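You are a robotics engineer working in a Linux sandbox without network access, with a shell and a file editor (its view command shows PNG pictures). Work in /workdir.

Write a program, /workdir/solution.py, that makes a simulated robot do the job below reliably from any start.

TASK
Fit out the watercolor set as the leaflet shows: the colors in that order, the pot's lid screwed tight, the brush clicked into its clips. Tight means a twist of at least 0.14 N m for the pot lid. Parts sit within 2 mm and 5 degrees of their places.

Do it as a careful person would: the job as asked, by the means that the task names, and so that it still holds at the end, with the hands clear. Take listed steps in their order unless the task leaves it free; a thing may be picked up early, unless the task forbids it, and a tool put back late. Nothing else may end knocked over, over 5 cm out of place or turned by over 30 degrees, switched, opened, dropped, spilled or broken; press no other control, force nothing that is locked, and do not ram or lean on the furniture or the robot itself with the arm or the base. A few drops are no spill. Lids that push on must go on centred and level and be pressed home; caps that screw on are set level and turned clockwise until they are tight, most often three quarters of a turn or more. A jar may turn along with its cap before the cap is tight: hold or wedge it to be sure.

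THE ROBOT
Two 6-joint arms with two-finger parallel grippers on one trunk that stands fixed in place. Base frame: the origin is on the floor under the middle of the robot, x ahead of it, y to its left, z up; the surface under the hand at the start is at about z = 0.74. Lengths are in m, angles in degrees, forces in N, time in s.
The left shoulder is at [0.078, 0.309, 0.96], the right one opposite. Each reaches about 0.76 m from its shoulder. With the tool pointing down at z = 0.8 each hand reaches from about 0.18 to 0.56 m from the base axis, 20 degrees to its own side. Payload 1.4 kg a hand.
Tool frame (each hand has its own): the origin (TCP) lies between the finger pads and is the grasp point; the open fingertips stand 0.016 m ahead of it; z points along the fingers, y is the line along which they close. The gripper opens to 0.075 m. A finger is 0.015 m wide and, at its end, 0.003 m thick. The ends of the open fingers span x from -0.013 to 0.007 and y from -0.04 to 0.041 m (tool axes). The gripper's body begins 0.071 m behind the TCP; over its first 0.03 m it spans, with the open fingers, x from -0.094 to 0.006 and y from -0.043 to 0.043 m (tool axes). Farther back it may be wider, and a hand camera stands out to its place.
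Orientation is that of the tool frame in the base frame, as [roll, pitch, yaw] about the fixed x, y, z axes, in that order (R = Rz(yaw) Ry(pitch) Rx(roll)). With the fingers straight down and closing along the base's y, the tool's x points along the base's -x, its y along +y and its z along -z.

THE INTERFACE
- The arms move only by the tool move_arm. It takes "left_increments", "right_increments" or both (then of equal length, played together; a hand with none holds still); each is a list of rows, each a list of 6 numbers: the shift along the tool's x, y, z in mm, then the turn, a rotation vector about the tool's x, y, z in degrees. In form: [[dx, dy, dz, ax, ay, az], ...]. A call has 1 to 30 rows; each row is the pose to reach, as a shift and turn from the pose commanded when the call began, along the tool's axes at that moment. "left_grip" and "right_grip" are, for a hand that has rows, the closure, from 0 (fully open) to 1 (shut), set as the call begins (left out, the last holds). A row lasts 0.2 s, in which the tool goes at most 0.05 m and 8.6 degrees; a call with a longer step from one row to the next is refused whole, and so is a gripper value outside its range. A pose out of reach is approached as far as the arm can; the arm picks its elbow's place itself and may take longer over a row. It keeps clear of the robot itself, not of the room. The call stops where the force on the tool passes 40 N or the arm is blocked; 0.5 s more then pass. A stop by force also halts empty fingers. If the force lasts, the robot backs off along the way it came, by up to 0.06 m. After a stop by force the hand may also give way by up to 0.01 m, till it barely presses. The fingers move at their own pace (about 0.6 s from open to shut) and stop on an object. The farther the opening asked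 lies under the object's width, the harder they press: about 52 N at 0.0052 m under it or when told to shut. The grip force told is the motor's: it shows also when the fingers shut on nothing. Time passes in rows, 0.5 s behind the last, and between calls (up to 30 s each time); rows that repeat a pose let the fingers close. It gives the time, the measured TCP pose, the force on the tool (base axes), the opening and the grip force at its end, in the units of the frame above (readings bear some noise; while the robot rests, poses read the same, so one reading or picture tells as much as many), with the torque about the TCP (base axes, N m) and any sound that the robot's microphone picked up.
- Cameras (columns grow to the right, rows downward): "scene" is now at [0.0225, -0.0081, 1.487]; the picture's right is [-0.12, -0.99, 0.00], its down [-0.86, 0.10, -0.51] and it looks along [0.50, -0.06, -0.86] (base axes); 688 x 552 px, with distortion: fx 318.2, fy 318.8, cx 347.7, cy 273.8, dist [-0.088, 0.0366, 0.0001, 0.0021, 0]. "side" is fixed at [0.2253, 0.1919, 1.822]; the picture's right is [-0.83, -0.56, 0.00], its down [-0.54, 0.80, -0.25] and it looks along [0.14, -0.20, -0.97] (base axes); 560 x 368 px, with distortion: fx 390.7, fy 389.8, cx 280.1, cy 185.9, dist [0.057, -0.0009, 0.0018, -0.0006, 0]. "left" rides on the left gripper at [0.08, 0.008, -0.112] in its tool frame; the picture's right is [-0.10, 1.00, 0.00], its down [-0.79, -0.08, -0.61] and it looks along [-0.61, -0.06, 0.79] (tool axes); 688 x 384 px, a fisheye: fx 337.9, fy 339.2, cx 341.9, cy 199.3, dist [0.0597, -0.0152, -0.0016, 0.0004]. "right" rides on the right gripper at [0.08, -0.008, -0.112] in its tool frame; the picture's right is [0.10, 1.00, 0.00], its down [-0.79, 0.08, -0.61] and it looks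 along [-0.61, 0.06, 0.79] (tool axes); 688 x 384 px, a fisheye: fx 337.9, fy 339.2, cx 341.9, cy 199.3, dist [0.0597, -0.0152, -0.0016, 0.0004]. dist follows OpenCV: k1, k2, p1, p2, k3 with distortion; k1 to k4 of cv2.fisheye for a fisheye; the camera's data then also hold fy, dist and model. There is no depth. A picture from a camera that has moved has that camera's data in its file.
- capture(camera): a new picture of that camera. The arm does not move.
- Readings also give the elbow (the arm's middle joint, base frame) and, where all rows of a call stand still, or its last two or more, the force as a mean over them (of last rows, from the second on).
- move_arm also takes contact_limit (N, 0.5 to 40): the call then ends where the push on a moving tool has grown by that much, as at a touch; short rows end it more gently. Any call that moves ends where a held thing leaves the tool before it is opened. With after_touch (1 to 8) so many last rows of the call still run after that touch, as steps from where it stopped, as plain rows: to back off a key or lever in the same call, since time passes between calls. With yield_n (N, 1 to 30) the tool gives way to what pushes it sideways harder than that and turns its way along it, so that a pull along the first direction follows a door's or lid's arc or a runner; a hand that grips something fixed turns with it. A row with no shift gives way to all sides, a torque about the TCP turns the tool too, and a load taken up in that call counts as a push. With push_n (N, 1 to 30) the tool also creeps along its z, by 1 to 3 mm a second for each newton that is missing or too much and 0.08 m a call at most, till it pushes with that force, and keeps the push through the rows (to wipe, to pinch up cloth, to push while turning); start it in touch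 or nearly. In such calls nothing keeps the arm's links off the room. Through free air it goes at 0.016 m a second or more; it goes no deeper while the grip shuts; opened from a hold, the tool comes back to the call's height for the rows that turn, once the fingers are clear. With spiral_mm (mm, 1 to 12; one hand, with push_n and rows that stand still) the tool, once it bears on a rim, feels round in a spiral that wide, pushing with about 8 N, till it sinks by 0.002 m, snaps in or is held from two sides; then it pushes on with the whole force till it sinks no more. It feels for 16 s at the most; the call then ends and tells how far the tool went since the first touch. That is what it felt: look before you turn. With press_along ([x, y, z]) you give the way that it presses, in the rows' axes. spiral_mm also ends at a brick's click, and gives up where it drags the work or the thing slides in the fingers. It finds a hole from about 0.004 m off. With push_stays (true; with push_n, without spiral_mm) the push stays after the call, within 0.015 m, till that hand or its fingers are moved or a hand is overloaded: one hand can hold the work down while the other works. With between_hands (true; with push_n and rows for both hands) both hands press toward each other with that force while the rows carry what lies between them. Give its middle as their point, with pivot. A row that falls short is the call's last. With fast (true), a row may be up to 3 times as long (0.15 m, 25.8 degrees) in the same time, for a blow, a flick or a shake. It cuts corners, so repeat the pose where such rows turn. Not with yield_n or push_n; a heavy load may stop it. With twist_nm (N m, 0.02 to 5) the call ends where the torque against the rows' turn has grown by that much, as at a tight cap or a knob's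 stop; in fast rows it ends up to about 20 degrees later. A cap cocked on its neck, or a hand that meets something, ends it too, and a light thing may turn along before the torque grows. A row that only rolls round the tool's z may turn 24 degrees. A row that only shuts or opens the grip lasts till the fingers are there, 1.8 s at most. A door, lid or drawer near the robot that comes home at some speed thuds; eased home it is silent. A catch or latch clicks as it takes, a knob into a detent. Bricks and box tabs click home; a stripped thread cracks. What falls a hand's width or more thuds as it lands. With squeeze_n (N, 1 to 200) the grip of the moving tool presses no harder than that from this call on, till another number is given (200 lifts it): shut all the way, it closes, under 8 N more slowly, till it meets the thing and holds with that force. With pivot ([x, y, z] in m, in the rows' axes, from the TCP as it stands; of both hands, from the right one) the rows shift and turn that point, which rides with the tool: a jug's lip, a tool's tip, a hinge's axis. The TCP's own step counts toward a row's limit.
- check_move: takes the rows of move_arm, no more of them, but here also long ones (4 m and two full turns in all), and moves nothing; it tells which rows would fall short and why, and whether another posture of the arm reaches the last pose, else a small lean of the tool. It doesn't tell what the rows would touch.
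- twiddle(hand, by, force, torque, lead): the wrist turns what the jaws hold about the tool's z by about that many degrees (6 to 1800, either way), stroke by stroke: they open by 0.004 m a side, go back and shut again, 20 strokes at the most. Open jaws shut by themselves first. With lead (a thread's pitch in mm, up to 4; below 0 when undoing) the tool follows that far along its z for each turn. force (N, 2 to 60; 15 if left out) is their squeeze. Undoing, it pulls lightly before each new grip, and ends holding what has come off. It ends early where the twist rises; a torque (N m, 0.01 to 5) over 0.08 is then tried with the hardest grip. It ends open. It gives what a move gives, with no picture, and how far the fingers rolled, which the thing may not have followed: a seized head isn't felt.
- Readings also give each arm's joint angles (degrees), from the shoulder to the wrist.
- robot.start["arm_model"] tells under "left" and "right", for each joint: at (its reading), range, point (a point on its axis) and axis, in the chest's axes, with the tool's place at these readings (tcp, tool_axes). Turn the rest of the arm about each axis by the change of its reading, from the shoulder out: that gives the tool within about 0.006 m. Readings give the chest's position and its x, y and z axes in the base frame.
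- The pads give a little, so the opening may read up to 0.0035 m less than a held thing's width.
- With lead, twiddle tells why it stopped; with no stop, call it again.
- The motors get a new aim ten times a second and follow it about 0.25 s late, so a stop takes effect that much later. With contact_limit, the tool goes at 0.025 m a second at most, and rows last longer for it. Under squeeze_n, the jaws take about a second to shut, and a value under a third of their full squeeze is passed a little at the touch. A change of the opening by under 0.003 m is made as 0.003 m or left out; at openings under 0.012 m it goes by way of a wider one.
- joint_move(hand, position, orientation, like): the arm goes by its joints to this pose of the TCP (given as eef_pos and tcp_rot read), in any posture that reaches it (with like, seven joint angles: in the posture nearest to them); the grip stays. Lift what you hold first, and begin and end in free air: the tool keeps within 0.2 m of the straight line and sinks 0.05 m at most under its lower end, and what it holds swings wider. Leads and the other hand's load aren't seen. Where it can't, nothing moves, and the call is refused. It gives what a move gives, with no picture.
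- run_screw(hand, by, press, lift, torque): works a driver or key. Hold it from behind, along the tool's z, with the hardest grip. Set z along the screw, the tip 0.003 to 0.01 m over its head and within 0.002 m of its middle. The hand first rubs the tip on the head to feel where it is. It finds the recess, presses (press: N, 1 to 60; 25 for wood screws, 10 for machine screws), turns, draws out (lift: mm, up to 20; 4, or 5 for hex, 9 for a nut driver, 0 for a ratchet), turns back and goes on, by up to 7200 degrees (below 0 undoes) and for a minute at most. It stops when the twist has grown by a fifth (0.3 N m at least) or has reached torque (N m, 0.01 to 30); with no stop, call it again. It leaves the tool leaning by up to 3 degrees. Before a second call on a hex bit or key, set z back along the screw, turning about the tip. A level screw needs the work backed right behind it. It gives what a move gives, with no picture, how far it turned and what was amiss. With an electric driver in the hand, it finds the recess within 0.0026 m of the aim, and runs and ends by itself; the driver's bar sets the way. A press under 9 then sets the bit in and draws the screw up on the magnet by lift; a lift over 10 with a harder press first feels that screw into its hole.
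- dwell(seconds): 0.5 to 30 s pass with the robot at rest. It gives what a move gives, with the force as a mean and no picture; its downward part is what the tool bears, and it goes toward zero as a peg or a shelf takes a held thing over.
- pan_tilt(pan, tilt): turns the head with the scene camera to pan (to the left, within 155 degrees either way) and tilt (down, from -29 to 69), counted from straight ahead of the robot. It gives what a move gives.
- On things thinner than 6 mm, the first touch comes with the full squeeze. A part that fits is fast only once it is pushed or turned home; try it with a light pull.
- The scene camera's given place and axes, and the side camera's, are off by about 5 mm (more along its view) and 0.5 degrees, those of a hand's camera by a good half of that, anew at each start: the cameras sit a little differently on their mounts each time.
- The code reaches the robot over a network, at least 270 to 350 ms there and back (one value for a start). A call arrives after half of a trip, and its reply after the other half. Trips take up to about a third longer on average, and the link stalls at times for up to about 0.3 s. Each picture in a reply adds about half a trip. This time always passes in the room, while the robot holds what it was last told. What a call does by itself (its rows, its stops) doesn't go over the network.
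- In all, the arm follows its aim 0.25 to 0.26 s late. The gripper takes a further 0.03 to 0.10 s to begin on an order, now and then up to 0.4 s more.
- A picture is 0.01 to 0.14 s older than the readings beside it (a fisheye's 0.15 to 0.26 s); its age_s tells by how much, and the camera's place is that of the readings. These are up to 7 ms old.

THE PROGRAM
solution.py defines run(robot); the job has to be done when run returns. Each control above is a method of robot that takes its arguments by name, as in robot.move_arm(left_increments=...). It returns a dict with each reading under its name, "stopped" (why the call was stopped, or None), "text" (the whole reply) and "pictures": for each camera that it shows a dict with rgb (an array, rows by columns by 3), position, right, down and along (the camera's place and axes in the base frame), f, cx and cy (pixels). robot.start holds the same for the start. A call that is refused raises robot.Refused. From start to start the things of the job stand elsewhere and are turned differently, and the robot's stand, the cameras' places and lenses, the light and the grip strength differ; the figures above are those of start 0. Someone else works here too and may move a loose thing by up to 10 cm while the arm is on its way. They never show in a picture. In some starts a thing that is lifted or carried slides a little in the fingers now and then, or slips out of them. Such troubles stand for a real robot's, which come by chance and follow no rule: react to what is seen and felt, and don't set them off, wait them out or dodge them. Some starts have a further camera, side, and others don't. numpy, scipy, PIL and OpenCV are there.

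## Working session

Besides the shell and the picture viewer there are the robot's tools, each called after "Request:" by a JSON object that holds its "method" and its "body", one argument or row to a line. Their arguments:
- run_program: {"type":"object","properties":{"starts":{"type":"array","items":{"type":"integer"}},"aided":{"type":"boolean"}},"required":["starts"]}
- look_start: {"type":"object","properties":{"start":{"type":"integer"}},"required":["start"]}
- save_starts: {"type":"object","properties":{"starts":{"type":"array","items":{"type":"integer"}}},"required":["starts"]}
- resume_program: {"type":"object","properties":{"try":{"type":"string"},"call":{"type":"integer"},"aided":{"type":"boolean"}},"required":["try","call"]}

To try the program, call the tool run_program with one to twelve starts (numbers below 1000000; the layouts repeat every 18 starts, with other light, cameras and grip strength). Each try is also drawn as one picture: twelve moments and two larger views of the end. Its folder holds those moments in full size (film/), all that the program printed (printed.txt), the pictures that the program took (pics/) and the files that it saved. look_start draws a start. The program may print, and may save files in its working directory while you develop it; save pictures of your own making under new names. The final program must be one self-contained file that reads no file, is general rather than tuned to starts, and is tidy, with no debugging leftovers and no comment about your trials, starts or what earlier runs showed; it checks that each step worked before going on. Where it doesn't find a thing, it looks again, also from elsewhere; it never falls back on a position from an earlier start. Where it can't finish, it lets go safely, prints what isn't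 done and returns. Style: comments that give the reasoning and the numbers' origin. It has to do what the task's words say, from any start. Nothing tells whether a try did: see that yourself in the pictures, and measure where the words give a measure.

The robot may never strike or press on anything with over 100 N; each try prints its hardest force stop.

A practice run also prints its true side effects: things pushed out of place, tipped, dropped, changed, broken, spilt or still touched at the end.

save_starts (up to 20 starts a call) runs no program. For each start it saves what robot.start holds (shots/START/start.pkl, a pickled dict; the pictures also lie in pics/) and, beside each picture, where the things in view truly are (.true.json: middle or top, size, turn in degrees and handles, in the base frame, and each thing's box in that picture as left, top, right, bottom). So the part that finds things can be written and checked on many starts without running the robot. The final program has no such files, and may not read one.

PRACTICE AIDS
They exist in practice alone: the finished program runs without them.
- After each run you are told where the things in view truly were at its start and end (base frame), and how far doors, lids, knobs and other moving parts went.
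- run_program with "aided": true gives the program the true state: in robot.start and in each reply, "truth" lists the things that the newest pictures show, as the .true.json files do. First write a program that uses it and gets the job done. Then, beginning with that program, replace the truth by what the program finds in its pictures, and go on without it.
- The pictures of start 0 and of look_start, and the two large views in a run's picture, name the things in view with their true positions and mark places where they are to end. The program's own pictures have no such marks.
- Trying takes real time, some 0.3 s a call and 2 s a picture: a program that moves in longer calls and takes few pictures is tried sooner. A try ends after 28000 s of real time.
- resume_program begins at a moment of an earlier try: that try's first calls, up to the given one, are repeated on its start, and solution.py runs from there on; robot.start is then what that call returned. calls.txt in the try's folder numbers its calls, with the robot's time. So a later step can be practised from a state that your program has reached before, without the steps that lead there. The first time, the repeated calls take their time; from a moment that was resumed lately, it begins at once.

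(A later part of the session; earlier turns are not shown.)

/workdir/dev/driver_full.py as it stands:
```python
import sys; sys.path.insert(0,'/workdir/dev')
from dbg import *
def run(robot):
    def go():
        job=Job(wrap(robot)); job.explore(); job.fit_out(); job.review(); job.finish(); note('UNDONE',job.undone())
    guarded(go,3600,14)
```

```bash
cd /workdir && cp dev/driver_full.py solution.py && cat src/p8_bench.py src/p9_hands.py
```

```text
# ----------------------------------------------------------------------------
# The bench: what is known about the scene, and looking at it
# ----------------------------------------------------------------------------

class Bench:
    def __init__(self, robot):
        self.robot = robot
        self.arms = [Arm(robot, name) for name in SIDE]
        self.busy = None            # the arm that is out over the table
        self.load = None            # the Transfer whose part it holds
        self.block = None
        self.block_lost = False
        self.fixed = Terrain()
        self.top = None             # the cells of the table's top
        self.parts = []
        self.chance = np.random.default_rng(0)      # so that a second look differs from the first

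    def terrain(self, without=None):
        terrain = Terrain(self.fixed.heights).add(self.block, BLOCK.solids)
        for part in self.parts:
            if part is not without and part.T is not None:
                terrain.add(part.T, [CAKE_CORE] if part.seat is not None and part.shape is CAKE else part.shape.solids)
        return terrain

    def unexplored(self):
        """The terrain where the loose things may be anywhere."""
        return Terrain(np.maximum(self.fixed.heights, TABLE + TALLEST))

    def screens(self, without=None):
        """The solids of the parts, which hide edges from the camera."""
        return [(part.T, solid) for part in self.parts if part.T is not None and part is not without
                and np.linalg.norm(part.centre - self.block[:3, 3]) < 0.15 for solid in part.shape.solids]

    # -- getting about

    @staticmethod
    def rest_pose(arm):
        return hand_pose((0.22, 0.5 * arm.side, 0.97), 50 * arm.side)

    def travel(self, arm, goal, terrain, **options):
        """Brings an arm and its load to a pose, once the other arm is out of its way."""
        if self.busy is not arm:
            self.park()
        self.busy = arm
        load = None if self.load is None else apply(self.load.held, footprint(self.load.part))
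        arm.swing(route(arm, goal, terrain, load), **options)

    def reaches(self, arm, viewpoint, terrain):
        """Goes to one of several viewpoints, if there is a way to it."""
        try:
            self.travel(arm, viewpoint, terrain, opening=0.075)
        except Trouble:
            if arm.astray:
                raise
            return False
        return True

    def park(self):
        arm = self.busy
        if arm is not None:
            self.travel(arm, self.rest_pose(arm), self.unexplored() if self.top is None else self.terrain())
            arm.restart(arm.q)
            self.busy = None

    @staticmethod
    def airy(arm, poses, terrain, opening=0.075, margin=15 * MM):
        """Those of the poses that the arm can take with room to spare, and their joint angles."""
        poses = poses[arm.kin.room(arm.joints_for(poses)) > margin / (3 * MM)]
        points = np.vstack(hand_points(opening, arm.side))
        poses = poses[(terrain.clearance(poses, points, 1.6 * margin) > margin) & (clear_of_robot(poses, points) > 0.02)]
        return poses, arm.joints_for(poses)

    # -- looking

    def viewpoints(self, arm, target, terrain, distances=(0.21, 0.25, 0.29, 0.33)):
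        """Poses from which the target shows clear of the fingers, and their joint angles."""
        yaw, pitch, distance = grid(np.arange(-180, 180, 15), (-15, 0, 10, 20, 30, 40), distances).T
        poses = hand_pose((0, 0, 0), yaw, pitch)
        cameras = poses @ arm.lens
        sight = cameras[:, :3, :3] @ unit(np.array([0, -0.25, 1]))
        poses[:, :3, 3] = target - distance[:, None] * sight - cameras[:, :3, 3]
        return self.airy(arm, poses, terrain)

    def beside(self, arm, hand, part, opening, terrain):
        """A pose near the hand's and turned like it, from which the part shows at about 28 degrees to
        how it does from there. The two views tell its depth, and the arm's errors are alike in both."""
        steps = np.arange(-0.1, 0.101, 0.02)
        poses, _ = self.airy(arm, shifts(grid(steps, steps, (0.005, 0.025, 0.05))) @ hand, terrain, opening, 9 * MM)
        if not len(poses):
            return raised(hand, 0.01)
        view, corners = arm.view(opening), apply(part.T, part.corners)
        worth = np.array([view.worth(corners, T @ arm.lens).mean() for T in poses])
        parallax = angle_between((poses @ arm.lens)[:, :3, 3] - part.centre, (hand @ arm.lens)[:3, 3] - part.centre)
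        return poses[np.argmax(worth * np.minimum(parallax, 28) - 30 * np.linalg.norm((poses - hand)[:, :3, 3], axis=1))]

    def survey(self, arm, spots, count, earlier=()):
        """Pictures that together best show what the earlier ones leave unseen of the spots."""
        terrain, view = self.unexplored(), arm.view(0.075)
        x, y, z, yaw, pitch = grid(np.arange(0.22, 0.7, 0.045), np.arange(-0.15, 0.5, 0.05) * arm.side, (0.86, 0.92),
                                   np.arange(-150, 151, 30), (-20, 0, 20, 35)).T
        poses = shifts(np.c_[x, y, z]) @ hand_pose((0, 0, 0), yaw, pitch)
        poses, q = self.airy(arm, poses[self.chance.random(len(poses)) < 0.5], terrain)
        worth = np.array([view.worth(spots, T @ arm.lens) for T in poses])
        seen, chosen, pictures = sum(picture.worth(spots) for picture in earlier), [], []
        for _ in range(count):
            chosen.append(np.exp(-seen - worth).sum(1).argmin())
            seen = seen + worth[chosen[-1]]
            worth[np.linalg.norm(poses[:, :3, 3] - poses[chosen[-1], :3, 3], axis=1) < 0.05] = 0
        while chosen:
            nearest = min(chosen, key=lambda i: np.abs(q[i] - arm.q).max())
            chosen.remove(nearest)
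            if self.reaches(arm, poses[nearest], terrain):
                pictures.append(arm.look())
                show("survey", pictures[-1])
        return pictures

    def table_spots(self):
        spots = grid(np.arange(0.17, 0.76, 0.03), np.arange(-0.51, 0.52, 0.03), [TABLE])
        off = self.fixed if self.top is None else Terrain(np.where(self.top, TABLE, 1))
        return spots[off.under(spots, 0) < TABLE + 0.01]

    def survey_side(self, arm, earlier):
        spots = self.table_spots()
        return self.survey(arm, spots[spots[:, 1] * arm.side > -0.04], 7, earlier)

    def sight(self, picture, screens):
        """The block's pose as a hand's picture shows it. The arms' errors come to some 3 mm and a degree,
        so a block that shows three times as far off has been moved."""
        fits = []
        for radii in ((10, 7, 5, 3, 2, 2), (4, 3, 2, 2), None):
            fits.append(block_in_view(picture, self.block, 4, screens) if radii is None else
                        Fit(BLOCK, self.block, [picture], loosely(self.block, 4, 0.6), radii, screens, STEADY))
            # Where the load hides most of the block, a shadow may pass for an edge; so nearness counts too.
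            fits[-1].merit = fits[-1].support - (np.linalg.norm((fits[-1].T - self.block)[:3, 3]) / 0.02) ** 2
            if fits[-1].merit > 0.7:
                break
        fit = max(fits, key=lambda f: f.merit)
        off = to_twist(inv(self.block) @ fit.T) / sigmas(1, 1)
        note("sight %.2f/%d" % (fit.support, fit.seen), off)
        if fit.support < 0.45 or np.linalg.norm(off[:3]) > 10 or np.linalg.norm(off[3:]) > 3.5:
            show("noblock", picture, (BLOCK, fit.T, screens))
            self.block_lost = True
            raise Trouble("the block doesn't show where it was")
        return fit.T

    # -- finding

    def find_block(self):
        """Looks for the block with the head's camera. Returns the picture that shows it."""
        self.park()
        for pan, tilt in ((0, 58), (-15, 50), (15, 50), (0, 66)):
            self.robot.pan_tilt(pan=pan, tilt=tilt)
            scene = Picture(self.robot.capture(camera="scene")["pictures"]["scene"])
            fit = block_in_scene(scene)
            if fit is not None:
                break
        else:
            raise Trouble("the block is nowhere to be seen")
        T = shift(fit.T[0, 3], fit.T[1, 3], TABLE) @ rz(heading(fit.T[:3, 0]))
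        note("block %.2f" % fit.support, T[:3, 3] / MM, heading(T[:3, 0]))
        show("scene", scene, (BLOCK, T))
        # The arms are calibrated against the first estimate, so that stands unless the block was moved.
        if self.block is None or np.abs(apply(T - self.block, BLOCK.solids[0].corners)).max() > 3.5 * MM:
            self.block = T
            for part in self.parts:
                if part.seat is not None:
                    part.T = T @ part.seat
        self.block_lost = False
        return scene

    def calibrate(self, arm):
        """Looks at the block from postures as unlike as can be, to learn where the hand truly is.
        Returns the pictures, or none if they don't agree."""
        terrain = self.unexplored()
        tried, sightings, pictures, arm.errors = [], [], [], Arm.USUAL
        for _ in range(8):
            poses, q = self.viewpoints(arm, self.block[:3, 3], terrain)
            if tried:
                i = np.linalg.norm((q[:, None] - tried) * (2, 2, 2, 2, 2, 1), axis=-1).min(1).argmax()
            else:
                i = np.abs(q - np.median(q, 0)).sum(1).argmin()
            tried.append(q[i])
            if not self.reaches(arm, poses[i], terrain):
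                continue
            first, picture = arm.picture is None, arm.look()
            if first:
                arm.lens = lens_from_fingers(arm.lens, [(picture, arm.opening)])
            fit = block_in_view(picture, self.block, 4 if sightings else 8)
            if fit.support > 0.55 and fit.seen > 100:
                seen = inv(picture.T) @ fit.T
                sightings.append((arm.q, arm.way, self.block @ inv(seen), adjoint(seen) @ fit.spread @ adjoint(seen).T))
                left_over = arm.calibrate(sightings)
                picture.T = sightings[-1][2]
                pictures.append(picture)
        note("calibrated", arm.name, len(sightings), left_over if sightings else "")
        return pictures if len(sightings) >= 5 and np.sort(left_over)[-2] < 2.5 else []

    def explore(self):
        """Calibrates each arm and looks over its side of the table. Then finds the boards and the parts."""
        for arm in self.arms:
            arm.restart(arm.joints_for(self.rest_pose(arm)))
        self.fixed = furnishings(self.find_block())
        pictures = []
        for arm in self.arms:
            for _ in range(4):
                block, own = self.block, self.calibrate(arm)
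                own += self.survey_side(arm, pictures + own) if own else []
                self.find_block()
                if own and self.block is block:
                    break
            else:
                raise Trouble("the %s hand's camera doesn't show the block" % arm.name)
            arm.green[:] = table_green(own)
            pictures += own
        self.map_table(pictures)
        keep("pictures", pictures, self)
        locate(self.parts, pictures, self.terrain(), self.top)
        for part in self.parts:
            if part.shape is BRUSH and part.T is not None and part.centre[2] > self.fixed.under(part.centre, 0) + 9 * MM:
                self.fixed.add(part.flat(part.T), RESTS)

    def map_table(self, pictures):
        """Notes the table's free top, the boards on it and the shirts' edges, which the head's picture missed."""
        plan = plan_view(pictures, TABLE + 8 * MM)
        _, patches = cv2.connectedComponents(opened((plan[..., 0] > 0.2) & (plan[..., 1] > 0.65), 6 * MM))
        shirts = np.isin(patches, patches[self.fixed.heights > TABLE + 0.01]) & (patches > 0)
        self.fixed = Terrain(np.maximum(self.fixed.heights, Terrain(TABLE + np.float32(0.03) * shirts).grown_by(4 * MM)))
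        self.top = table_top(plan) & (self.fixed.grown_by(12 * MM) < TABLE + 0.01)
        off_block = Terrain().add(self.block, BLOCK.solids).grown_by(8 * MM) < TABLE + MM
        for T, solids in boards_in(plan, self.top & off_block):
            self.fixed.add(T, solids)

    def find(self, part):
        """Looks for a lost part: round where it was last, then all over the table."""
        if part.last_seen is not None:
            spots = self.table_spots()
            spots = spots[np.linalg.norm((spots - part.last_seen)[:, :2], axis=1) < 0.13]
            arm = min(self.arms, key=lambda arm: np.linalg.norm(part.last_seen - arm.kin.foot) - 0.1 * (arm is self.busy))
            locate(self.parts, self.survey(arm, spots, 4), self.terrain(), self.top)
        if part.T is None:
            pictures = []
            for arm in sorted(self.arms, key=lambda arm: arm is not self.busy):
                pictures += self.survey_side(arm, pictures)
            for other in self.parts:
                other.T = None if other.seat is None else other.T
            locate(self.parts, pictures, self.terrain(), self.top)
        if part.T is None:
            part.last_seen = None
            raise Trouble("the %s is nowhere to be seen" % part.name)
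# ----------------------------------------------------------------------------
# Handling the parts
# ----------------------------------------------------------------------------

class Hands(Bench):
    def inspect(self, part, arm, hand, opening):
        """Brings the hand to a pose over the part, and returns the part's pose as it shows from there and
        from beside. If it isn't about where it was thought to be, the caller's plan is void."""
        terrain, pictures = self.terrain(), []
        for view in (self.beside(arm, hand, part, opening, terrain), hand):
            self.travel(arm, view, terrain, opening=opening)
            pictures.append(arm.look())
        ground, screens = self.terrain(part), self.screens(part) + [(self.block, BLOCK.solids[0])]
        fit = part.refine(part.T[None], pictures, screens=screens)
        if fit.merit < 0.55:
            fit = max(fit, part.search(part.centre, pictures, ground, screens=screens), key=lambda f: f.merit)
        fit = max([fit] + [part.refine((fit.T @ flip)[None], pictures, screens=screens) for flip in part.flips],
                  key=lambda f: f.support)
        fit = part.levelled(fit, pictures, ground, screens=screens)
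        T = part.squared(part.spun_like(fit.T, part.T))
        moved = to_twist(shift(-part.middle) @ inv(part.T) @ T @ shift(part.middle))
        note("inspect", part.name, "merit %.2f %.2f" % (fit.merit, fit.last_support), moved / sigmas(1, 1),
             "foot %.1f" % (apply(T, part.corners)[:, 2].min() / MM))
        show("aside", pictures[0], (part.shape, fit.T, screens))
        show("over", pictures[1], (part.shape, fit.T, screens))
        if fit.merit < 0.36 or fit.last_support < 0.38 or part.mistaken(fit.T, pictures):
            part.missed_at.append(part.centre)
            part.T = part.seat = None
            raise Trouble("the %s isn't where it was" % part.name)
        part.lies(T, ground)
        if np.linalg.norm(moved[:3]) > 10 * MM or np.linalg.norm(moved[3:]) > rad(12):
            raise Trouble("the %s lies otherwise than was thought" % part.name)
        return T

    def in_hand(self, move):
        """Looks how the part sits in the fingers. Returns the picture and whether the part shows in it."""
        part, arm = move.part, move.arm
        picture = arm.look()
        fit = part.between_pads(arm.hand, move.held, picture)
        note("in hand %.2f %.2f" % (fit.merit, fit.support), to_twist(inv(arm.hand) @ fit.T @ inv(move.held)) / sigmas(1, 1))
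        show("held", picture, (part.shape, fit.T))
        shown = fit.support > 0.36 and abs(arm.opening - move.grasp.width + MM) < 3.5 * MM
        if shown:
            move.held = part.spun_like(inv(arm.hand) @ fit.T, move.held)
        return picture, shown

    def take(self, move):
        """Picks a part up, and grips it anew if the fingers have come too deep or not deep enough."""
        part, arm, grasp = move.part, move.arm, move.grasp
        spin, way = inv(part.T) @ move.start, approach(move.start @ grasp.hand)
        over = shift(way * (grasp.bite + 0.022))
        hand = self.inspect(part, arm, over @ move.start @ grasp.hand, grasp.wide) @ spin @ grasp.hand
        for _ in range(3):
            arm.settle(hand, way, min(2.5 * MM, (grasp.wide - grasp.width) / 3), 1.5 * MM)
            arm.grip(0.0, squeeze_n=part.squeeze)
            note("closed %.1f of %.0f" % (arm.opening / MM, grasp.width / MM), to_twist(inv(hand) @ arm.hand) / sigmas(1, 1))
            if abs(arm.opening - grasp.width + MM) > 3.5 * MM:
                break
            # The pads square the part up and centre it; only its place between them is as the hand came to it.
            move.held = from_twist(to_twist(inv(arm.hand) @ hand) * (1, 0, 1, 0, 1, 0)) @ inv(grasp.hand)
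            if not self.in_hand(move)[1]:
                break
            hand = arm.hand @ move.held @ grasp.hand
            miss = apply(arm.hand, (0, 0, 0.012)) - apply(hand, (0, 0, 0.012))
            note("bite off %.1f" % (-miss @ way / MM), miss / MM)
            if -max(2.5 * MM, grasp.bite / 4) < miss @ way < max(3.5 * MM, grasp.bite / 4) and np.linalg.norm(miss) < 7 * MM:
                self.load, part.T = move, None
                arm.glide(shift(way * 0.015) @ arm.hand, step=4 * MM)
                return
            arm.grip(grasp.wide)
        arm.grip(grasp.wide)
        arm.glide(over @ arm.hand)
        raise Trouble("the fingers don't get hold of the %s" % part.name)

    def carry(self, move, T):
        """Brings the held part to a pose. Returns a picture from there."""
        self.travel(move.arm, T @ inv(move.held), self.terrain())
        picture, shown = self.in_hand(move)
        if not shown:
            raise Trouble("the %s doesn't sit in the fingers" % move.part.name)
        return picture

    def block_under(self, move, picture):
        """The block's pose in a picture with the held part before it."""
        T = move.arm.hand @ move.held
        return self.sight(picture, self.screens() + [(T, solid) for solid in move.part.shape.solids])

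    def let_go(self, move):
        arm = move.arm
        move.part.lies(arm.hand @ move.held, self.terrain())
        arm.grip(move.grasp.loose)
        self.load = None
        arm.glide(shift(approach(arm.hand) * (move.grasp.bite + 0.022)) @ arm.hand, step=4 * MM)

    def lay(self, move):
        """Sets the held part down on the table, 4 mm deeper than that is thought to be."""
        self.carry(move, raised(move.end, 0.02))
        move.arm.glide(raised(move.end, -4 * MM) @ inv(move.held), step=3 * MM)
        self.let_go(move)

    def put_aside(self, move):
        """Sets the held part down on the nearest free spot that suits the grasp."""
        part, terrain = move.part, self.terrain()
        places = free_places(part, part.resting, terrain, self.top, 400)
        costs = efforts([move.arm], part, [move.grasp], places, terrain, True)[0, 0]
        costs += 5 * np.linalg.norm((places - move.arm.hand)[:, None, :3, 3], axis=-1)
        costs += 5 * (np.abs(places[:, None, 2, 2] - part.resting[0, 2, 2]) > 0.5)
        if not np.isfinite(costs).any():
            raise Trouble("there is no room for the %s" % part.name)
        i, k = np.unravel_index(costs.argmin(), costs.shape)
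        move.end = places[i] @ part.symmetries[k]
        self.travel(move.arm, raised(move.end, 0.02) @ inv(move.held), terrain)
        self.in_hand(move)
        move.arm.glide(raised(move.end, -4 * MM) @ inv(move.held), step=3 * MM)
        self.let_go(move)

    def drag(self, part):
        """Draws a part that no grasp reaches nearer, with the shut fingertips pressed on its top."""
        terrain = self.terrain(part)
        ways = [(pulling(arm, part, terrain, self.top), arm) for arm in self.arms]
        ways = [(*way, arm) for way, arm in ways if way is not None]
        if not ways:
            part.T = None
            raise Trouble("the %s is out of reach" % part.name)
        _, hand, pull, arm = min(ways, key=lambda way: way[0])
        planned = part.centre
        T = self.inspect(part, arm, raised(hand, 0.025), 0.0)
        hand = shift(apply(T, part.middle) - planned) @ hand
        note("drag", arm.name, pull / MM, np.degrees(arm.joints_for(hand)))
        arm.settle(raised(hand, 4 * MM), UP, 3 * MM, 3 * MM)
        arm.press([shift(share * pull) @ hand for share in (0, 0.02, 0.04)], 4)
        note("pressed", (arm.hand - hand)[:3, 3] / MM, arm.reply[arm.name + "_force"])
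        arm.press([shift(share * pull) @ hand for share in np.linspace(0.05, 1, 8)], 4)
        note("pulled", (arm.hand - hand)[:3, 3] / MM, arm.reply[arm.name + "_force"])
        show("pulled", arm.look())
        arm.glide(raised(arm.hand, 0.03))
        part.lies(shift(pull) @ T, terrain)

    def recover(self):
        """Makes ready for a new attempt: the hands empty and clear, their aims and the block's place known."""
        arm, move = self.busy, self.load
        if move is not None and arm.opening < move.grasp.width - 5 * MM:
            move.part.last_seen, self.load = arm.hand[:3, 3], None
        if arm is not None and arm.astray:
            if self.load is None and arm.opening > 5 * MM:
                arm.send([arm.aim], arm.opening + 8 * MM)
            arm.glide(raised(arm.hand, 0.035))
            arm.restart(arm.q)
        if self.block_lost:
            self.find_block()
        if self.load is not None:
            self.put_aside(move)
```

```bash
cd /workdir && cat src/p4b_parts.py; ls runs | tail -30; ls runs/023_start0 | head -40
```

```text
# ----------------------------------------------------------------------------
# The loose parts
# ----------------------------------------------------------------------------

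# Tones over those of the table's green, as the hand cameras show them. Gloss makes a cake paler and
# shade makes it deeper, so each cake has the two ends of its range.
WARM = {"yellow": (0.34, 0.6, 0.38, 0.4, 2.3, -0.4), "orange": (0.83, 0.55, 0.0, 0.95, 1.85, -0.8),
        "red": (0.9, -0.16, 0.1, 1.9, -0.13, -0.8), "pink": (0.75, -0.42, 0.34, 1.0, -0.57, 0.13)}
COOL = {"purple": (0.5, -0.73, -0.05, 0.83, -1.22, -0.42), "blue": (0.01, -0.6, 0.03, -0.53, -1.0, -0.46),
        "green": (-0.2, 0.16, 0.0, -1.05, 0.8, -1.1), "brown": (0.48, 0.02, -0.2, 0.7, 0.4, -0.75)}
GREY, BLACK, PALE_BLUE = (0.19, -0.14, 0.0), (0.2, -0.18, -0.75), (0.01, -0.22, 0.0)
TEAL, BOARD, BEECH = (-0.5, -0.11, -0.5), (0.44, 0.13, -0.05), (0.35, 0.17, 0.28)


def tone_match(found, tone, shade=0.7):
    """1 where the tones found are the tone asked for, or in its range, falling to 0. Strong colours
    vary more, and so do those in shadow, which darkens by about `shade`."""
    pale, deep = np.asarray(tone)[..., :3], np.asarray(tone)[..., -3:]
    share = ((found - pale) * (deep - pale))[..., :2].sum(-1) / (((deep - pale)[..., :2] ** 2).sum(-1) + 1e-9)
    red, yellow, light = np.moveaxis(found - pale - np.clip(share, 0, 1)[..., None] * (deep - pale), -1, 0)
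    spread = 0.075 ** 2 + ((pale[..., :2] - GREY[:2]) ** 2).sum(-1) / 16 + (0.08 * np.minimum(light, 0)) ** 2
    return np.exp(-0.5 * ((red ** 2 + yellow ** 2) / spread + (light / np.where(light < 0, shade, 0.45)) ** 2))


def coat(tone, r, z, half=None):
    """Spots of a tone round a wall at the height z, or over a face there if r is negative (mm)."""
    points, out = Shape.ring(r if half else abs(r), half, 7)
    normals = out if r >= 0 else 0 * out + UP * (1 if z > 0 else -1)
    return np.hstack([(points + UP * z) * MM, normals, np.resize(tone, (len(points), 6))])


def leaning(*tilts):
    return np.array([rz(way) @ rx(tilt) @ rz(-way) for tilt in tilts for way in range(0, 360, 45)])


def spun(poses, step, turn_deg=360):
    """The poses, turned about the vertical in steps."""
    return (rz(np.arange(0, turn_deg, step))[:, None] @ poses).reshape(-1, 4, 4)


FLAT, NO_POSES = np.eye(4)[None], np.zeros((0, 4, 4))


class Part:
    """A loose thing. T is its pose, or None while it isn't known. paint lists spots with their normals
    and tones, its own colour first. lying lists the ways it may lie, each as poses and their odds."""

    def __init__(self, name, shape, paint, lying, grasps, spin_deg, squeeze=30):
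        self.name, self.shape, self.paint, self.lying = name, shape, np.vstack(paint), lying
        self.grasps, self.symmetries, self.squeeze = grasps, rz(np.arange(0, 360, spin_deg)), squeeze
        self.resting = np.concatenate([poses for poses, _ in lying if np.abs(poses[0, 2, :3]).max() > 0.999])
        self.corners = np.vstack([solid.corners for solid in shape.solids])
        self.middle = (self.corners.min(0) + self.corners.max(0)) / 2
        self.radius = np.linalg.norm(self.corners - self.middle, axis=1).max()
        self.round = spin_deg < 180
        self.rivals = []            # parts that differ from it in colour alone
        self.flips = about(self.middle, rx([180])) if shape is POT else NO_POSES    # turns that keep its outline
        self.T = None
        self.last_seen = None       # where it was when it was last seen or held
        self.missed_at = []         # where it was looked for in vain
        self.setbacks = 0           # how often handling it has gone wrong
        self.seat = None            # its pose in the block's frame, once it is in its place

    @property
    def centre(self):
        return apply(self.T, self.middle)

    def colouring(self, poses, picture):
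        """For each of many poses, how well the picture has the part's colours where they belong."""
        seen = inv(picture.T) @ poses
        points, normals, tone = self.paint[:, :3], self.paint[:, 3:6], self.paint[:, 6:]
        facing = np.clip((unit(inv(seen)[:, None, :3, 3] - points) * normals).sum(-1), 0, 1)
        pixels = picture.pixels(apply(seen, points))
        facing = facing * picture.shows(pixels) * sample(picture.open_view, pixels)
        # What lies right under the hand is in its shadow, up to seven times darker.
        shade = np.interp(np.linalg.norm(seen[:, None, :3, 3], axis=-1), (0.18, 0.25), (2.0, 0.7))
        match, own = tone_match(picture.tones_at(pixels), tone, shade), (tone == tone[0]).all(1)
        return np.sqrt(np.prod([(weight * match).sum(-1) / (weight.sum(-1) + 0.3) for weight in (facing, facing * own)], 0))

    def fit(self, T, pictures, prior=None, **options):
        """A Fit, with its merit by edges and colours: about 0.6 and more if the part is there."""
        fit = Fit(self.shape, T, pictures, prior or loosely(T, 10, 20), **options)
        fit.merit = np.sqrt(fit.support * np.mean([self.colouring(fit.T[None], picture) for picture in pictures]))
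        return fit

    def mistaken(self, T, pictures):
        """Whether the colours at a pose are rather those of another part."""
        colours = [sum(part.colouring(T[None], picture)[0] for picture in pictures) for part in [self, *self.rivals]]
        return colours[0] < max(colours)

    def score(self, poses, pictures):
        return sum(self.colouring(poses, picture) + 2 * likeness(self.shape, poses, picture, 1.5, 3) for picture in pictures)

    def refine(self, poses, pictures, **options):
        """The best fit near any of the poses. Those that score best are shaken up, less each round,
        and the best of all is fitted."""
        size = np.r_[np.maximum(np.ptp(self.corners, axis=0) / 6, 3 * MM), rad([4, 4, 4])]
        chance = np.random.default_rng(0)
        for scale in (1, 0.7, 0.45, 0.25):
            tries = np.resize(poses, (max(400, 3 * len(poses)), 4, 4))
            shakes = from_twist(chance.normal(size=(len(tries), 6)) * size * scale)
            poses = np.concatenate([poses, tries @ about(self.middle, shakes)])
            poses = poses[np.argsort(-self.score(poses, pictures[:3]))[:25]]
        return self.fit(poses[0], pictures, radii=(5, 4, 3, 2, 2), **options)

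    def search(self, spot, pictures, ground, **options):
        """The best fit of the part in any way that it may lie near a spot."""
        levels = np.unique(ground.under(spot + grid(*[(-self.radius, 0, self.radius)] * 2, [0]), 0).round(3))
        levels = levels[levels < TABLE + 0.04] if levels[0] < TABLE + 0.04 else np.array([TABLE])
        levels = np.r_[levels, TABLE + RESTS_TOP * MM] if self.shape is BRUSH else levels
        best = None
        for poses, odds in self.lying:
            if best is not None and best.merit > 0.8 * odds:
                break
            poses = poses @ shift(-self.middle)
            poses = shifts(spot * (1, 1, 0) - apply(poses, self.corners)[..., 2].min(1)[:, None] * UP) @ poses
            fit = self.refine((shifts(levels[:, None] * UP)[:, None] @ poses).reshape(-1, 4, 4), pictures, **options)
            fit.merit *= odds
            best = fit if best is None or fit.merit > best.merit else best
        return best

    def fit_within(self, T, frame, doubt, pictures, **options):
        """A fit near T, which is in doubt by so much along and about the axes of a frame."""
        carried = adjoint(inv(frame) @ T)
        return self.fit(T, pictures, (T, carried.T @ np.diag(doubt ** -2.0) @ carried), radii=(4, 3, 2, 2), **options)

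    def held_to(self, T, pictures, **options):
        """The best fit within the play that a hollow leaves round T."""
        steps = np.linspace(-1.5, 1.5, 5) * MM
        poses = (shifts(grid(steps, steps, [0]))[:, None] @ about(T[:3, 3], rz([-2, 0, 2])) @ T).reshape(-1, 4, 4)
        T = poses[self.score(poses, pictures).argmax()]
        return self.fit_within(T, shift(T[:3, 3]), sigmas((0.8, 0.8, 0.4), (0.3, 0.3, 1.5)), pictures, **options)

    def levelled(self, fit, pictures, ground, **options):
        """The fit, or one with the part flat if that is about as good: a small part's tilt shows poorly,
        and on even ground it can hardly have any."""
        flat = self.flat(fit.T)
        poses = shifts(grid(*[np.arange(-3, 3.1, 1.5) * MM] * 3)) @ flat
        T = poses[self.score(poses, pictures[:3]).argmax()]
        level = self.fit_within(T, shift(apply(T, self.middle)), sigmas(5, (0.1, 0.1, 5)), pictures, **options)
        even = np.ptp(ground.under(apply(flat, footprint(self)), 3 * MM)) < MM
        return level if level.support > fit.support - (0.15 if even else 0.05) else fit

    def between_pads(self, hand, held, picture):
        """The fit of the part that a hand held at `held`. The pads keep it square, but it may slide and
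        swing between them. One picture tells that poorly, so it counts only where it fits far better."""
        best = self.fit_within(hand @ held, hand, sigmas((1, 0.4, 1), 0.5), [picture], wobble=STEADY)
        x, z = grid(*[np.arange(-6, 6.1, 1.0) * MM] * 2).T
        for most, enough, margin in ((0, 0.72, 0.07), (12, 0.55, 0.15), (32, 0.38, 0.22)):
            swings = np.arange(-most, most + 1, 4)
            if best.support < enough:
                poses = hand @ shifts(np.c_[x, 0 * x, z])[:, None] @ about((0, 0, 0.012), ry(swings)) @ held
                odds = self.score(poses.reshape(-1, 4, 4), [picture]) - np.repeat(x * x + z * z, len(swings)) / (20 * MM) ** 2
                fit = self.fit_within(poses.reshape(-1, 4, 4)[odds.argmax()], hand,
                                      sigmas((1, 0.4, 1), (0.5, 2 if most else 0.5, 0.5)), [picture], wobble=STEADY)
                best = fit if fit.support > best.support + margin and fit.merit > 0.9 * best.merit else best
        return best

    def spun_like(self, T, other):
        """Of the poses that look like T, the one that is spun most like the other."""
        R = inv(T) @ other
        spin = np.degrees(np.arctan2(R[1, 0] - R[0, 1], R[0, 0] + R[1, 1]))
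        return T @ rz(spin if self.round else 180 * round(spin / 180))

    def flat(self, T):
        """The pose tipped onto the nearest face. A round part on its side is spun till its y is level."""
        if self.round and abs(T[2, 2]) < 0.7:
            T = T @ rz(np.degrees(np.arctan2(T[2, 1], T[2, 0])))
        k = np.abs(T[2, :3]).argmax()
        upright = T[:3, k] * np.sign(T[2, k])
        tip = unit(np.cross(upright, UP)) * rad(angle_between(upright, UP))
        return about(apply(T, self.middle), from_twist(np.r_[0, 0, 0, tip])) @ T

    def squared(self, T):
        """A fitted pose without its noise: a tilt that moves no corner by more than 1.5 mm is taken out."""
        flat = self.flat(T)
        T = self.spun_like(T, flat)
        return flat if np.abs(apply(flat, self.corners) - apply(T, self.corners))[:, 2].max() < 1.5 * MM else T

    def lies(self, T, ground):
        """Notes where the part is. A fit may be a few millimetres low, but the part isn't in the table."""
        T = self.squared(T)
        corners = apply(T, self.corners)
        floor = min(ground.under(corners, 0).min(), TABLE + BLOCK_FLOOR * MM)
        self.T, self.seat = raised(T, max(floor - corners[:, 2].min(), 0)), None
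        self.last_seen = self.centre


POT_LYING = [(FLAT, 1), (spun(rx(90), 10), 1), (leaning(15), 1), (rx([180]), 0.8)]


def make_rack():
    return Part("rack", RACK, [coat(GREY, r, 12, (52, 18)) for r in (-2, -12)],
                [(spun(FLAT, 10, 180), 1), (spun(leaning(13), 10, 180), 1)], RACK_GRASPS, 180)


def make_cake(colour, tone):
    half = (9.2, 14.6)
    paint = [coat(tone, -3, 13.3, half), coat(tone, -7, 13.3, half), coat(tone, 0, 10.8, half),
             coat(GREY, 0, 4, half), coat(GREY, -4, 0, half)]
    lying = [(spun(FLAT, 12, 180), 1), (spun(leaning(17), 15, 180), 1), (spun(leaning(33), 15, 180), 1),
             (spun(ry(90), 12), 1), (spun(rx(90), 12), 0.9), (spun(rx(180), 12, 180), 0.85)]
    return Part(colour + " cake", CAKE, paint, lying, CAKE_GRASPS, 180)


def make_pot():
    paint = [coat(PALE_BLUE, r, z) for r, z in ((19, 6), (19, 18), (19, 30), (-15, 45), (-8, 45), (-12, 0))]
    return Part("pot", POT, paint, POT_LYING, POT_GRASPS, 10)


def make_lid():
    paint = [coat(BLACK, r, z) for r, z in ((21.5, 6), (-18, 12), (-8, 12), (-18, 0))]
    return Part("lid", LID, paint, [(FLAT, 1), (leaning(15), 1)], LID_GRASPS, 10)


def make_jar():
    paint = [coat(BLACK, r, LID_DOWN + z) for r, z in ((21.5, 6), (-18, 12), (-8, 12))]
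    paint += [coat(PALE_BLUE, r, z) for r, z in ((19, 8), (19, 18), (-12, 0))]
    return Part("closed pot", JAR, paint, POT_LYING, JAR_GRASPS, 10, 200)


def make_dish():
    paint = [coat(GREY, r, z) for r, z in ((22, 9), (-20, 16), (-8, 10))]
    return Part("dish", DISH, paint, [(FLAT, 1), (leaning(15), 1)], DISH_GRASPS, 10)


def make_brush():
    paint = [coat(TEAL, 4, z) for z in range(-45, 46, 10)] + [coat(GREY, 3, z) for z in (55, 63)]
    return Part("brush", BRUSH, paint, [(spun(rx(90), 5), 1)], BRUSH_GRASPS, 10, 200)


def table_green(pictures):
    """The table's tones in one camera's pictures: the greenest large share of what they show."""
    spots = grid(np.arange(0.25, 0.65, 0.01), np.arange(-0.4, 0.4, 0.01), [TABLE])
    found = np.vstack([tones(sample(p.smooth, p.project(spots[p.worth(spots) > 0.3]))) for p in pictures])
    return np.median(found[found[:, 0] < np.percentile(found[:, 0], 30)], 0)


def plan_view(pictures, level):
    """The tones of the terrain's cells, from the pictures that show each best; NaN where none does."""
    spots = grid(Terrain.XS, Terrain.YS, [level])
    total, weights = np.zeros((len(spots), 3)), np.zeros(len(spots))
    for picture in pictures:
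        near = np.flatnonzero(np.linalg.norm(spots - picture.T[:3, 3], axis=1) < 0.5)
        weight = picture.worth(spots[near]) ** 4
        total[near] += weight[:, None] * picture.tones_at(picture.project(spots[near]))
        weights[near] += weight
    return (total / np.where(weights > 0.15 ** 4, weights, np.nan)[:, None]).reshape(len(Terrain.XS), -1, 3)


def peaks(image, width, count):
    """The spots on the table where an image over the terrain's cells, blurred by width, is strongest."""
    image = cv2.GaussianBlur(np.nan_to_num(image).astype(np.float32), (0, 0), width / Terrain.CELL)
    i, j = np.nonzero((image == cv2.dilate(image, np.ones((13, 13), np.uint8))) & (image > 0.03))
    best = np.argsort(-image[i, j])[:count]
    return np.c_[Terrain.XS[i[best]], Terrain.YS[j[best]], 0 * best + TABLE]


def opened(mask, size):
    """The mask without whatever is narrower than size."""
    cells = int(size / Terrain.CELL) | 1
    return cv2.morphologyEx(mask.astype(np.uint8), cv2.MORPH_OPEN, cv2.getStructuringElement(cv2.MORPH_ELLIPSE, (cells, cells)))


def table_top(plan):
    """The cells of the table's top, which is convex."""
    green = opened(tone_match(plan * (1, 1, 0.3), np.zeros(3)) > 0.7, 24 * MM)
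    _, patches, stats, _ = cv2.connectedComponentsWithStats(green)
    large = np.isin(patches, 1 + np.flatnonzero(stats[1:, cv2.CC_STAT_AREA] * Terrain.CELL ** 2 > 0.005))
    return cv2.fillConvexPoly(np.zeros_like(green), cv2.convexHull(cv2.findNonZero(large.astype(np.uint8))), 1) > 0


def boards_in(plan, free):
    """The brown boards, 8 mm thick, that lie on the free cells."""
    brown = opened(free & (tone_match(plan * (1, 1, 0.3), BOARD) > 0.5), 26 * MM)
    count, patches, stats, _ = cv2.connectedComponentsWithStats(brown)
    boards = []
    for k in 1 + np.flatnonzero(stats[1:, cv2.CC_STAT_AREA] * Terrain.CELL ** 2 > 0.012):
        (j, i), size, angle = cv2.minAreaRect(cv2.findNonZero((patches == k).astype(np.uint8)))
        T = shift(Terrain.XS[0] + i * Terrain.CELL, Terrain.YS[0] + j * Terrain.CELL, TABLE) @ rz(-angle)
        y, x = (np.array(size) + 1.5) * Terrain.CELL / MM / 2
        boards.append((T, [box((-x, x), (-y, y), (0, 8))]))
    return boards


def locate(parts, pictures, ground, free):
    """Looks on the free cells for those of the parts whose place isn't known: first where their colours
    show, then at anything unexplained, and last on top of the other parts."""
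    if not pictures:
        return
    plan = np.where(free[..., None], plan_view(pictures, TABLE + 0.017), np.nan)
    odd = 1 - np.max([tone_match(plan * (1, 1, 0.6), tone) for tone in (np.zeros(3), BOARD, BEECH)], 0)
    for by_colour, on_others in ((True, False), (False, False), (True, True)):
        for part in parts:
            if part.T is not None:
                continue
            known = [other for other in parts if other.T is not None]
            taken = Terrain()
            for other in [] if on_others else known:
                taken.add(other.T, other.shape.solids)
            signs = odd * (taken.grown_by(8 * MM) < TABLE + MM) * (tone_match(plan, part.paint[0, 6:]) if by_colour else 1)
            best, odds = None, 0
            for spot in peaks(signs, min(part.radius / 3, 10 * MM), 5):
                worth = np.array([picture.worth(spot[None] + 0.015 * UP)[0] for picture in pictures])
                views = [pictures[i] for i in np.argsort(-worth)[:5] if worth[i] >= 0.25 * worth.max()]
                fit = part.search(spot, views, ground, wobble=sigmas(1.5, 0.3))
                fit = part.levelled(fit, views, ground, wobble=sigmas(1.5, 0.3))
                centre = apply(fit.T, part.middle)
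                if fit.merit < 0.45 or part.mistaken(fit.T, views) or apply(fit.T, part.corners)[:, 2].min() < TABLE - 0.01:
                    continue
                if any(other.shape.solids[0].distance(apply(inv(other.T), centre)) < 0 for other in known):
                    continue
                # A spot where a closer look has failed to show the part is tried last.
                trust = fit.merit * 0.75 ** sum(np.linalg.norm(centre - place) < 0.02 for place in part.missed_at)
                best, odds = (fit, trust) if trust > odds else (best, odds)
                if odds > 0.66:
                    break
            note("locate", part.name, best and best.merit, best and best.T[:3, 3] / MM)
            if best is not None:
                part.lies(best.T, ground)
021_start3
021_start5
021_start8
022_start0
022_start1
022_start10
022_start11
022_start2
022_start3
022_start4
022_start5
022_start6
022_start7
022_start8
022_start9
023_start0
023_start1
023_start12
023_start13
023_start14
023_start15
023_start16
023_start17
023_start2
023_start4
023_start6
023_start9
024_start12
025_start12
026_start12
calls.txt
ck_0079.pkl
ck_0133.pkl
ck_0158.pkl
ck_0204.pkl
ck_0248.pkl
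ck_0270.pkl
ck_0291.pkl
ck_0313.pkl
ck_0349.pkl
ck_0373.pkl
ck_0437.pkl
ck_0465.pkl
ck_0493.pkl
ck_0550.pkl
ck_0592.pkl
ck_0649.pkl
ck_0654.pkl
ck_0710.pkl
ck_0715.pkl
ck_0853.pkl
ck_0895.pkl
ck_0918.pkl
ck_0945.pkl
film
film.png
keep_0079_pictures.pkl
log.pkl
notes.txt
pics
printed.txt
raw
solution.py
```

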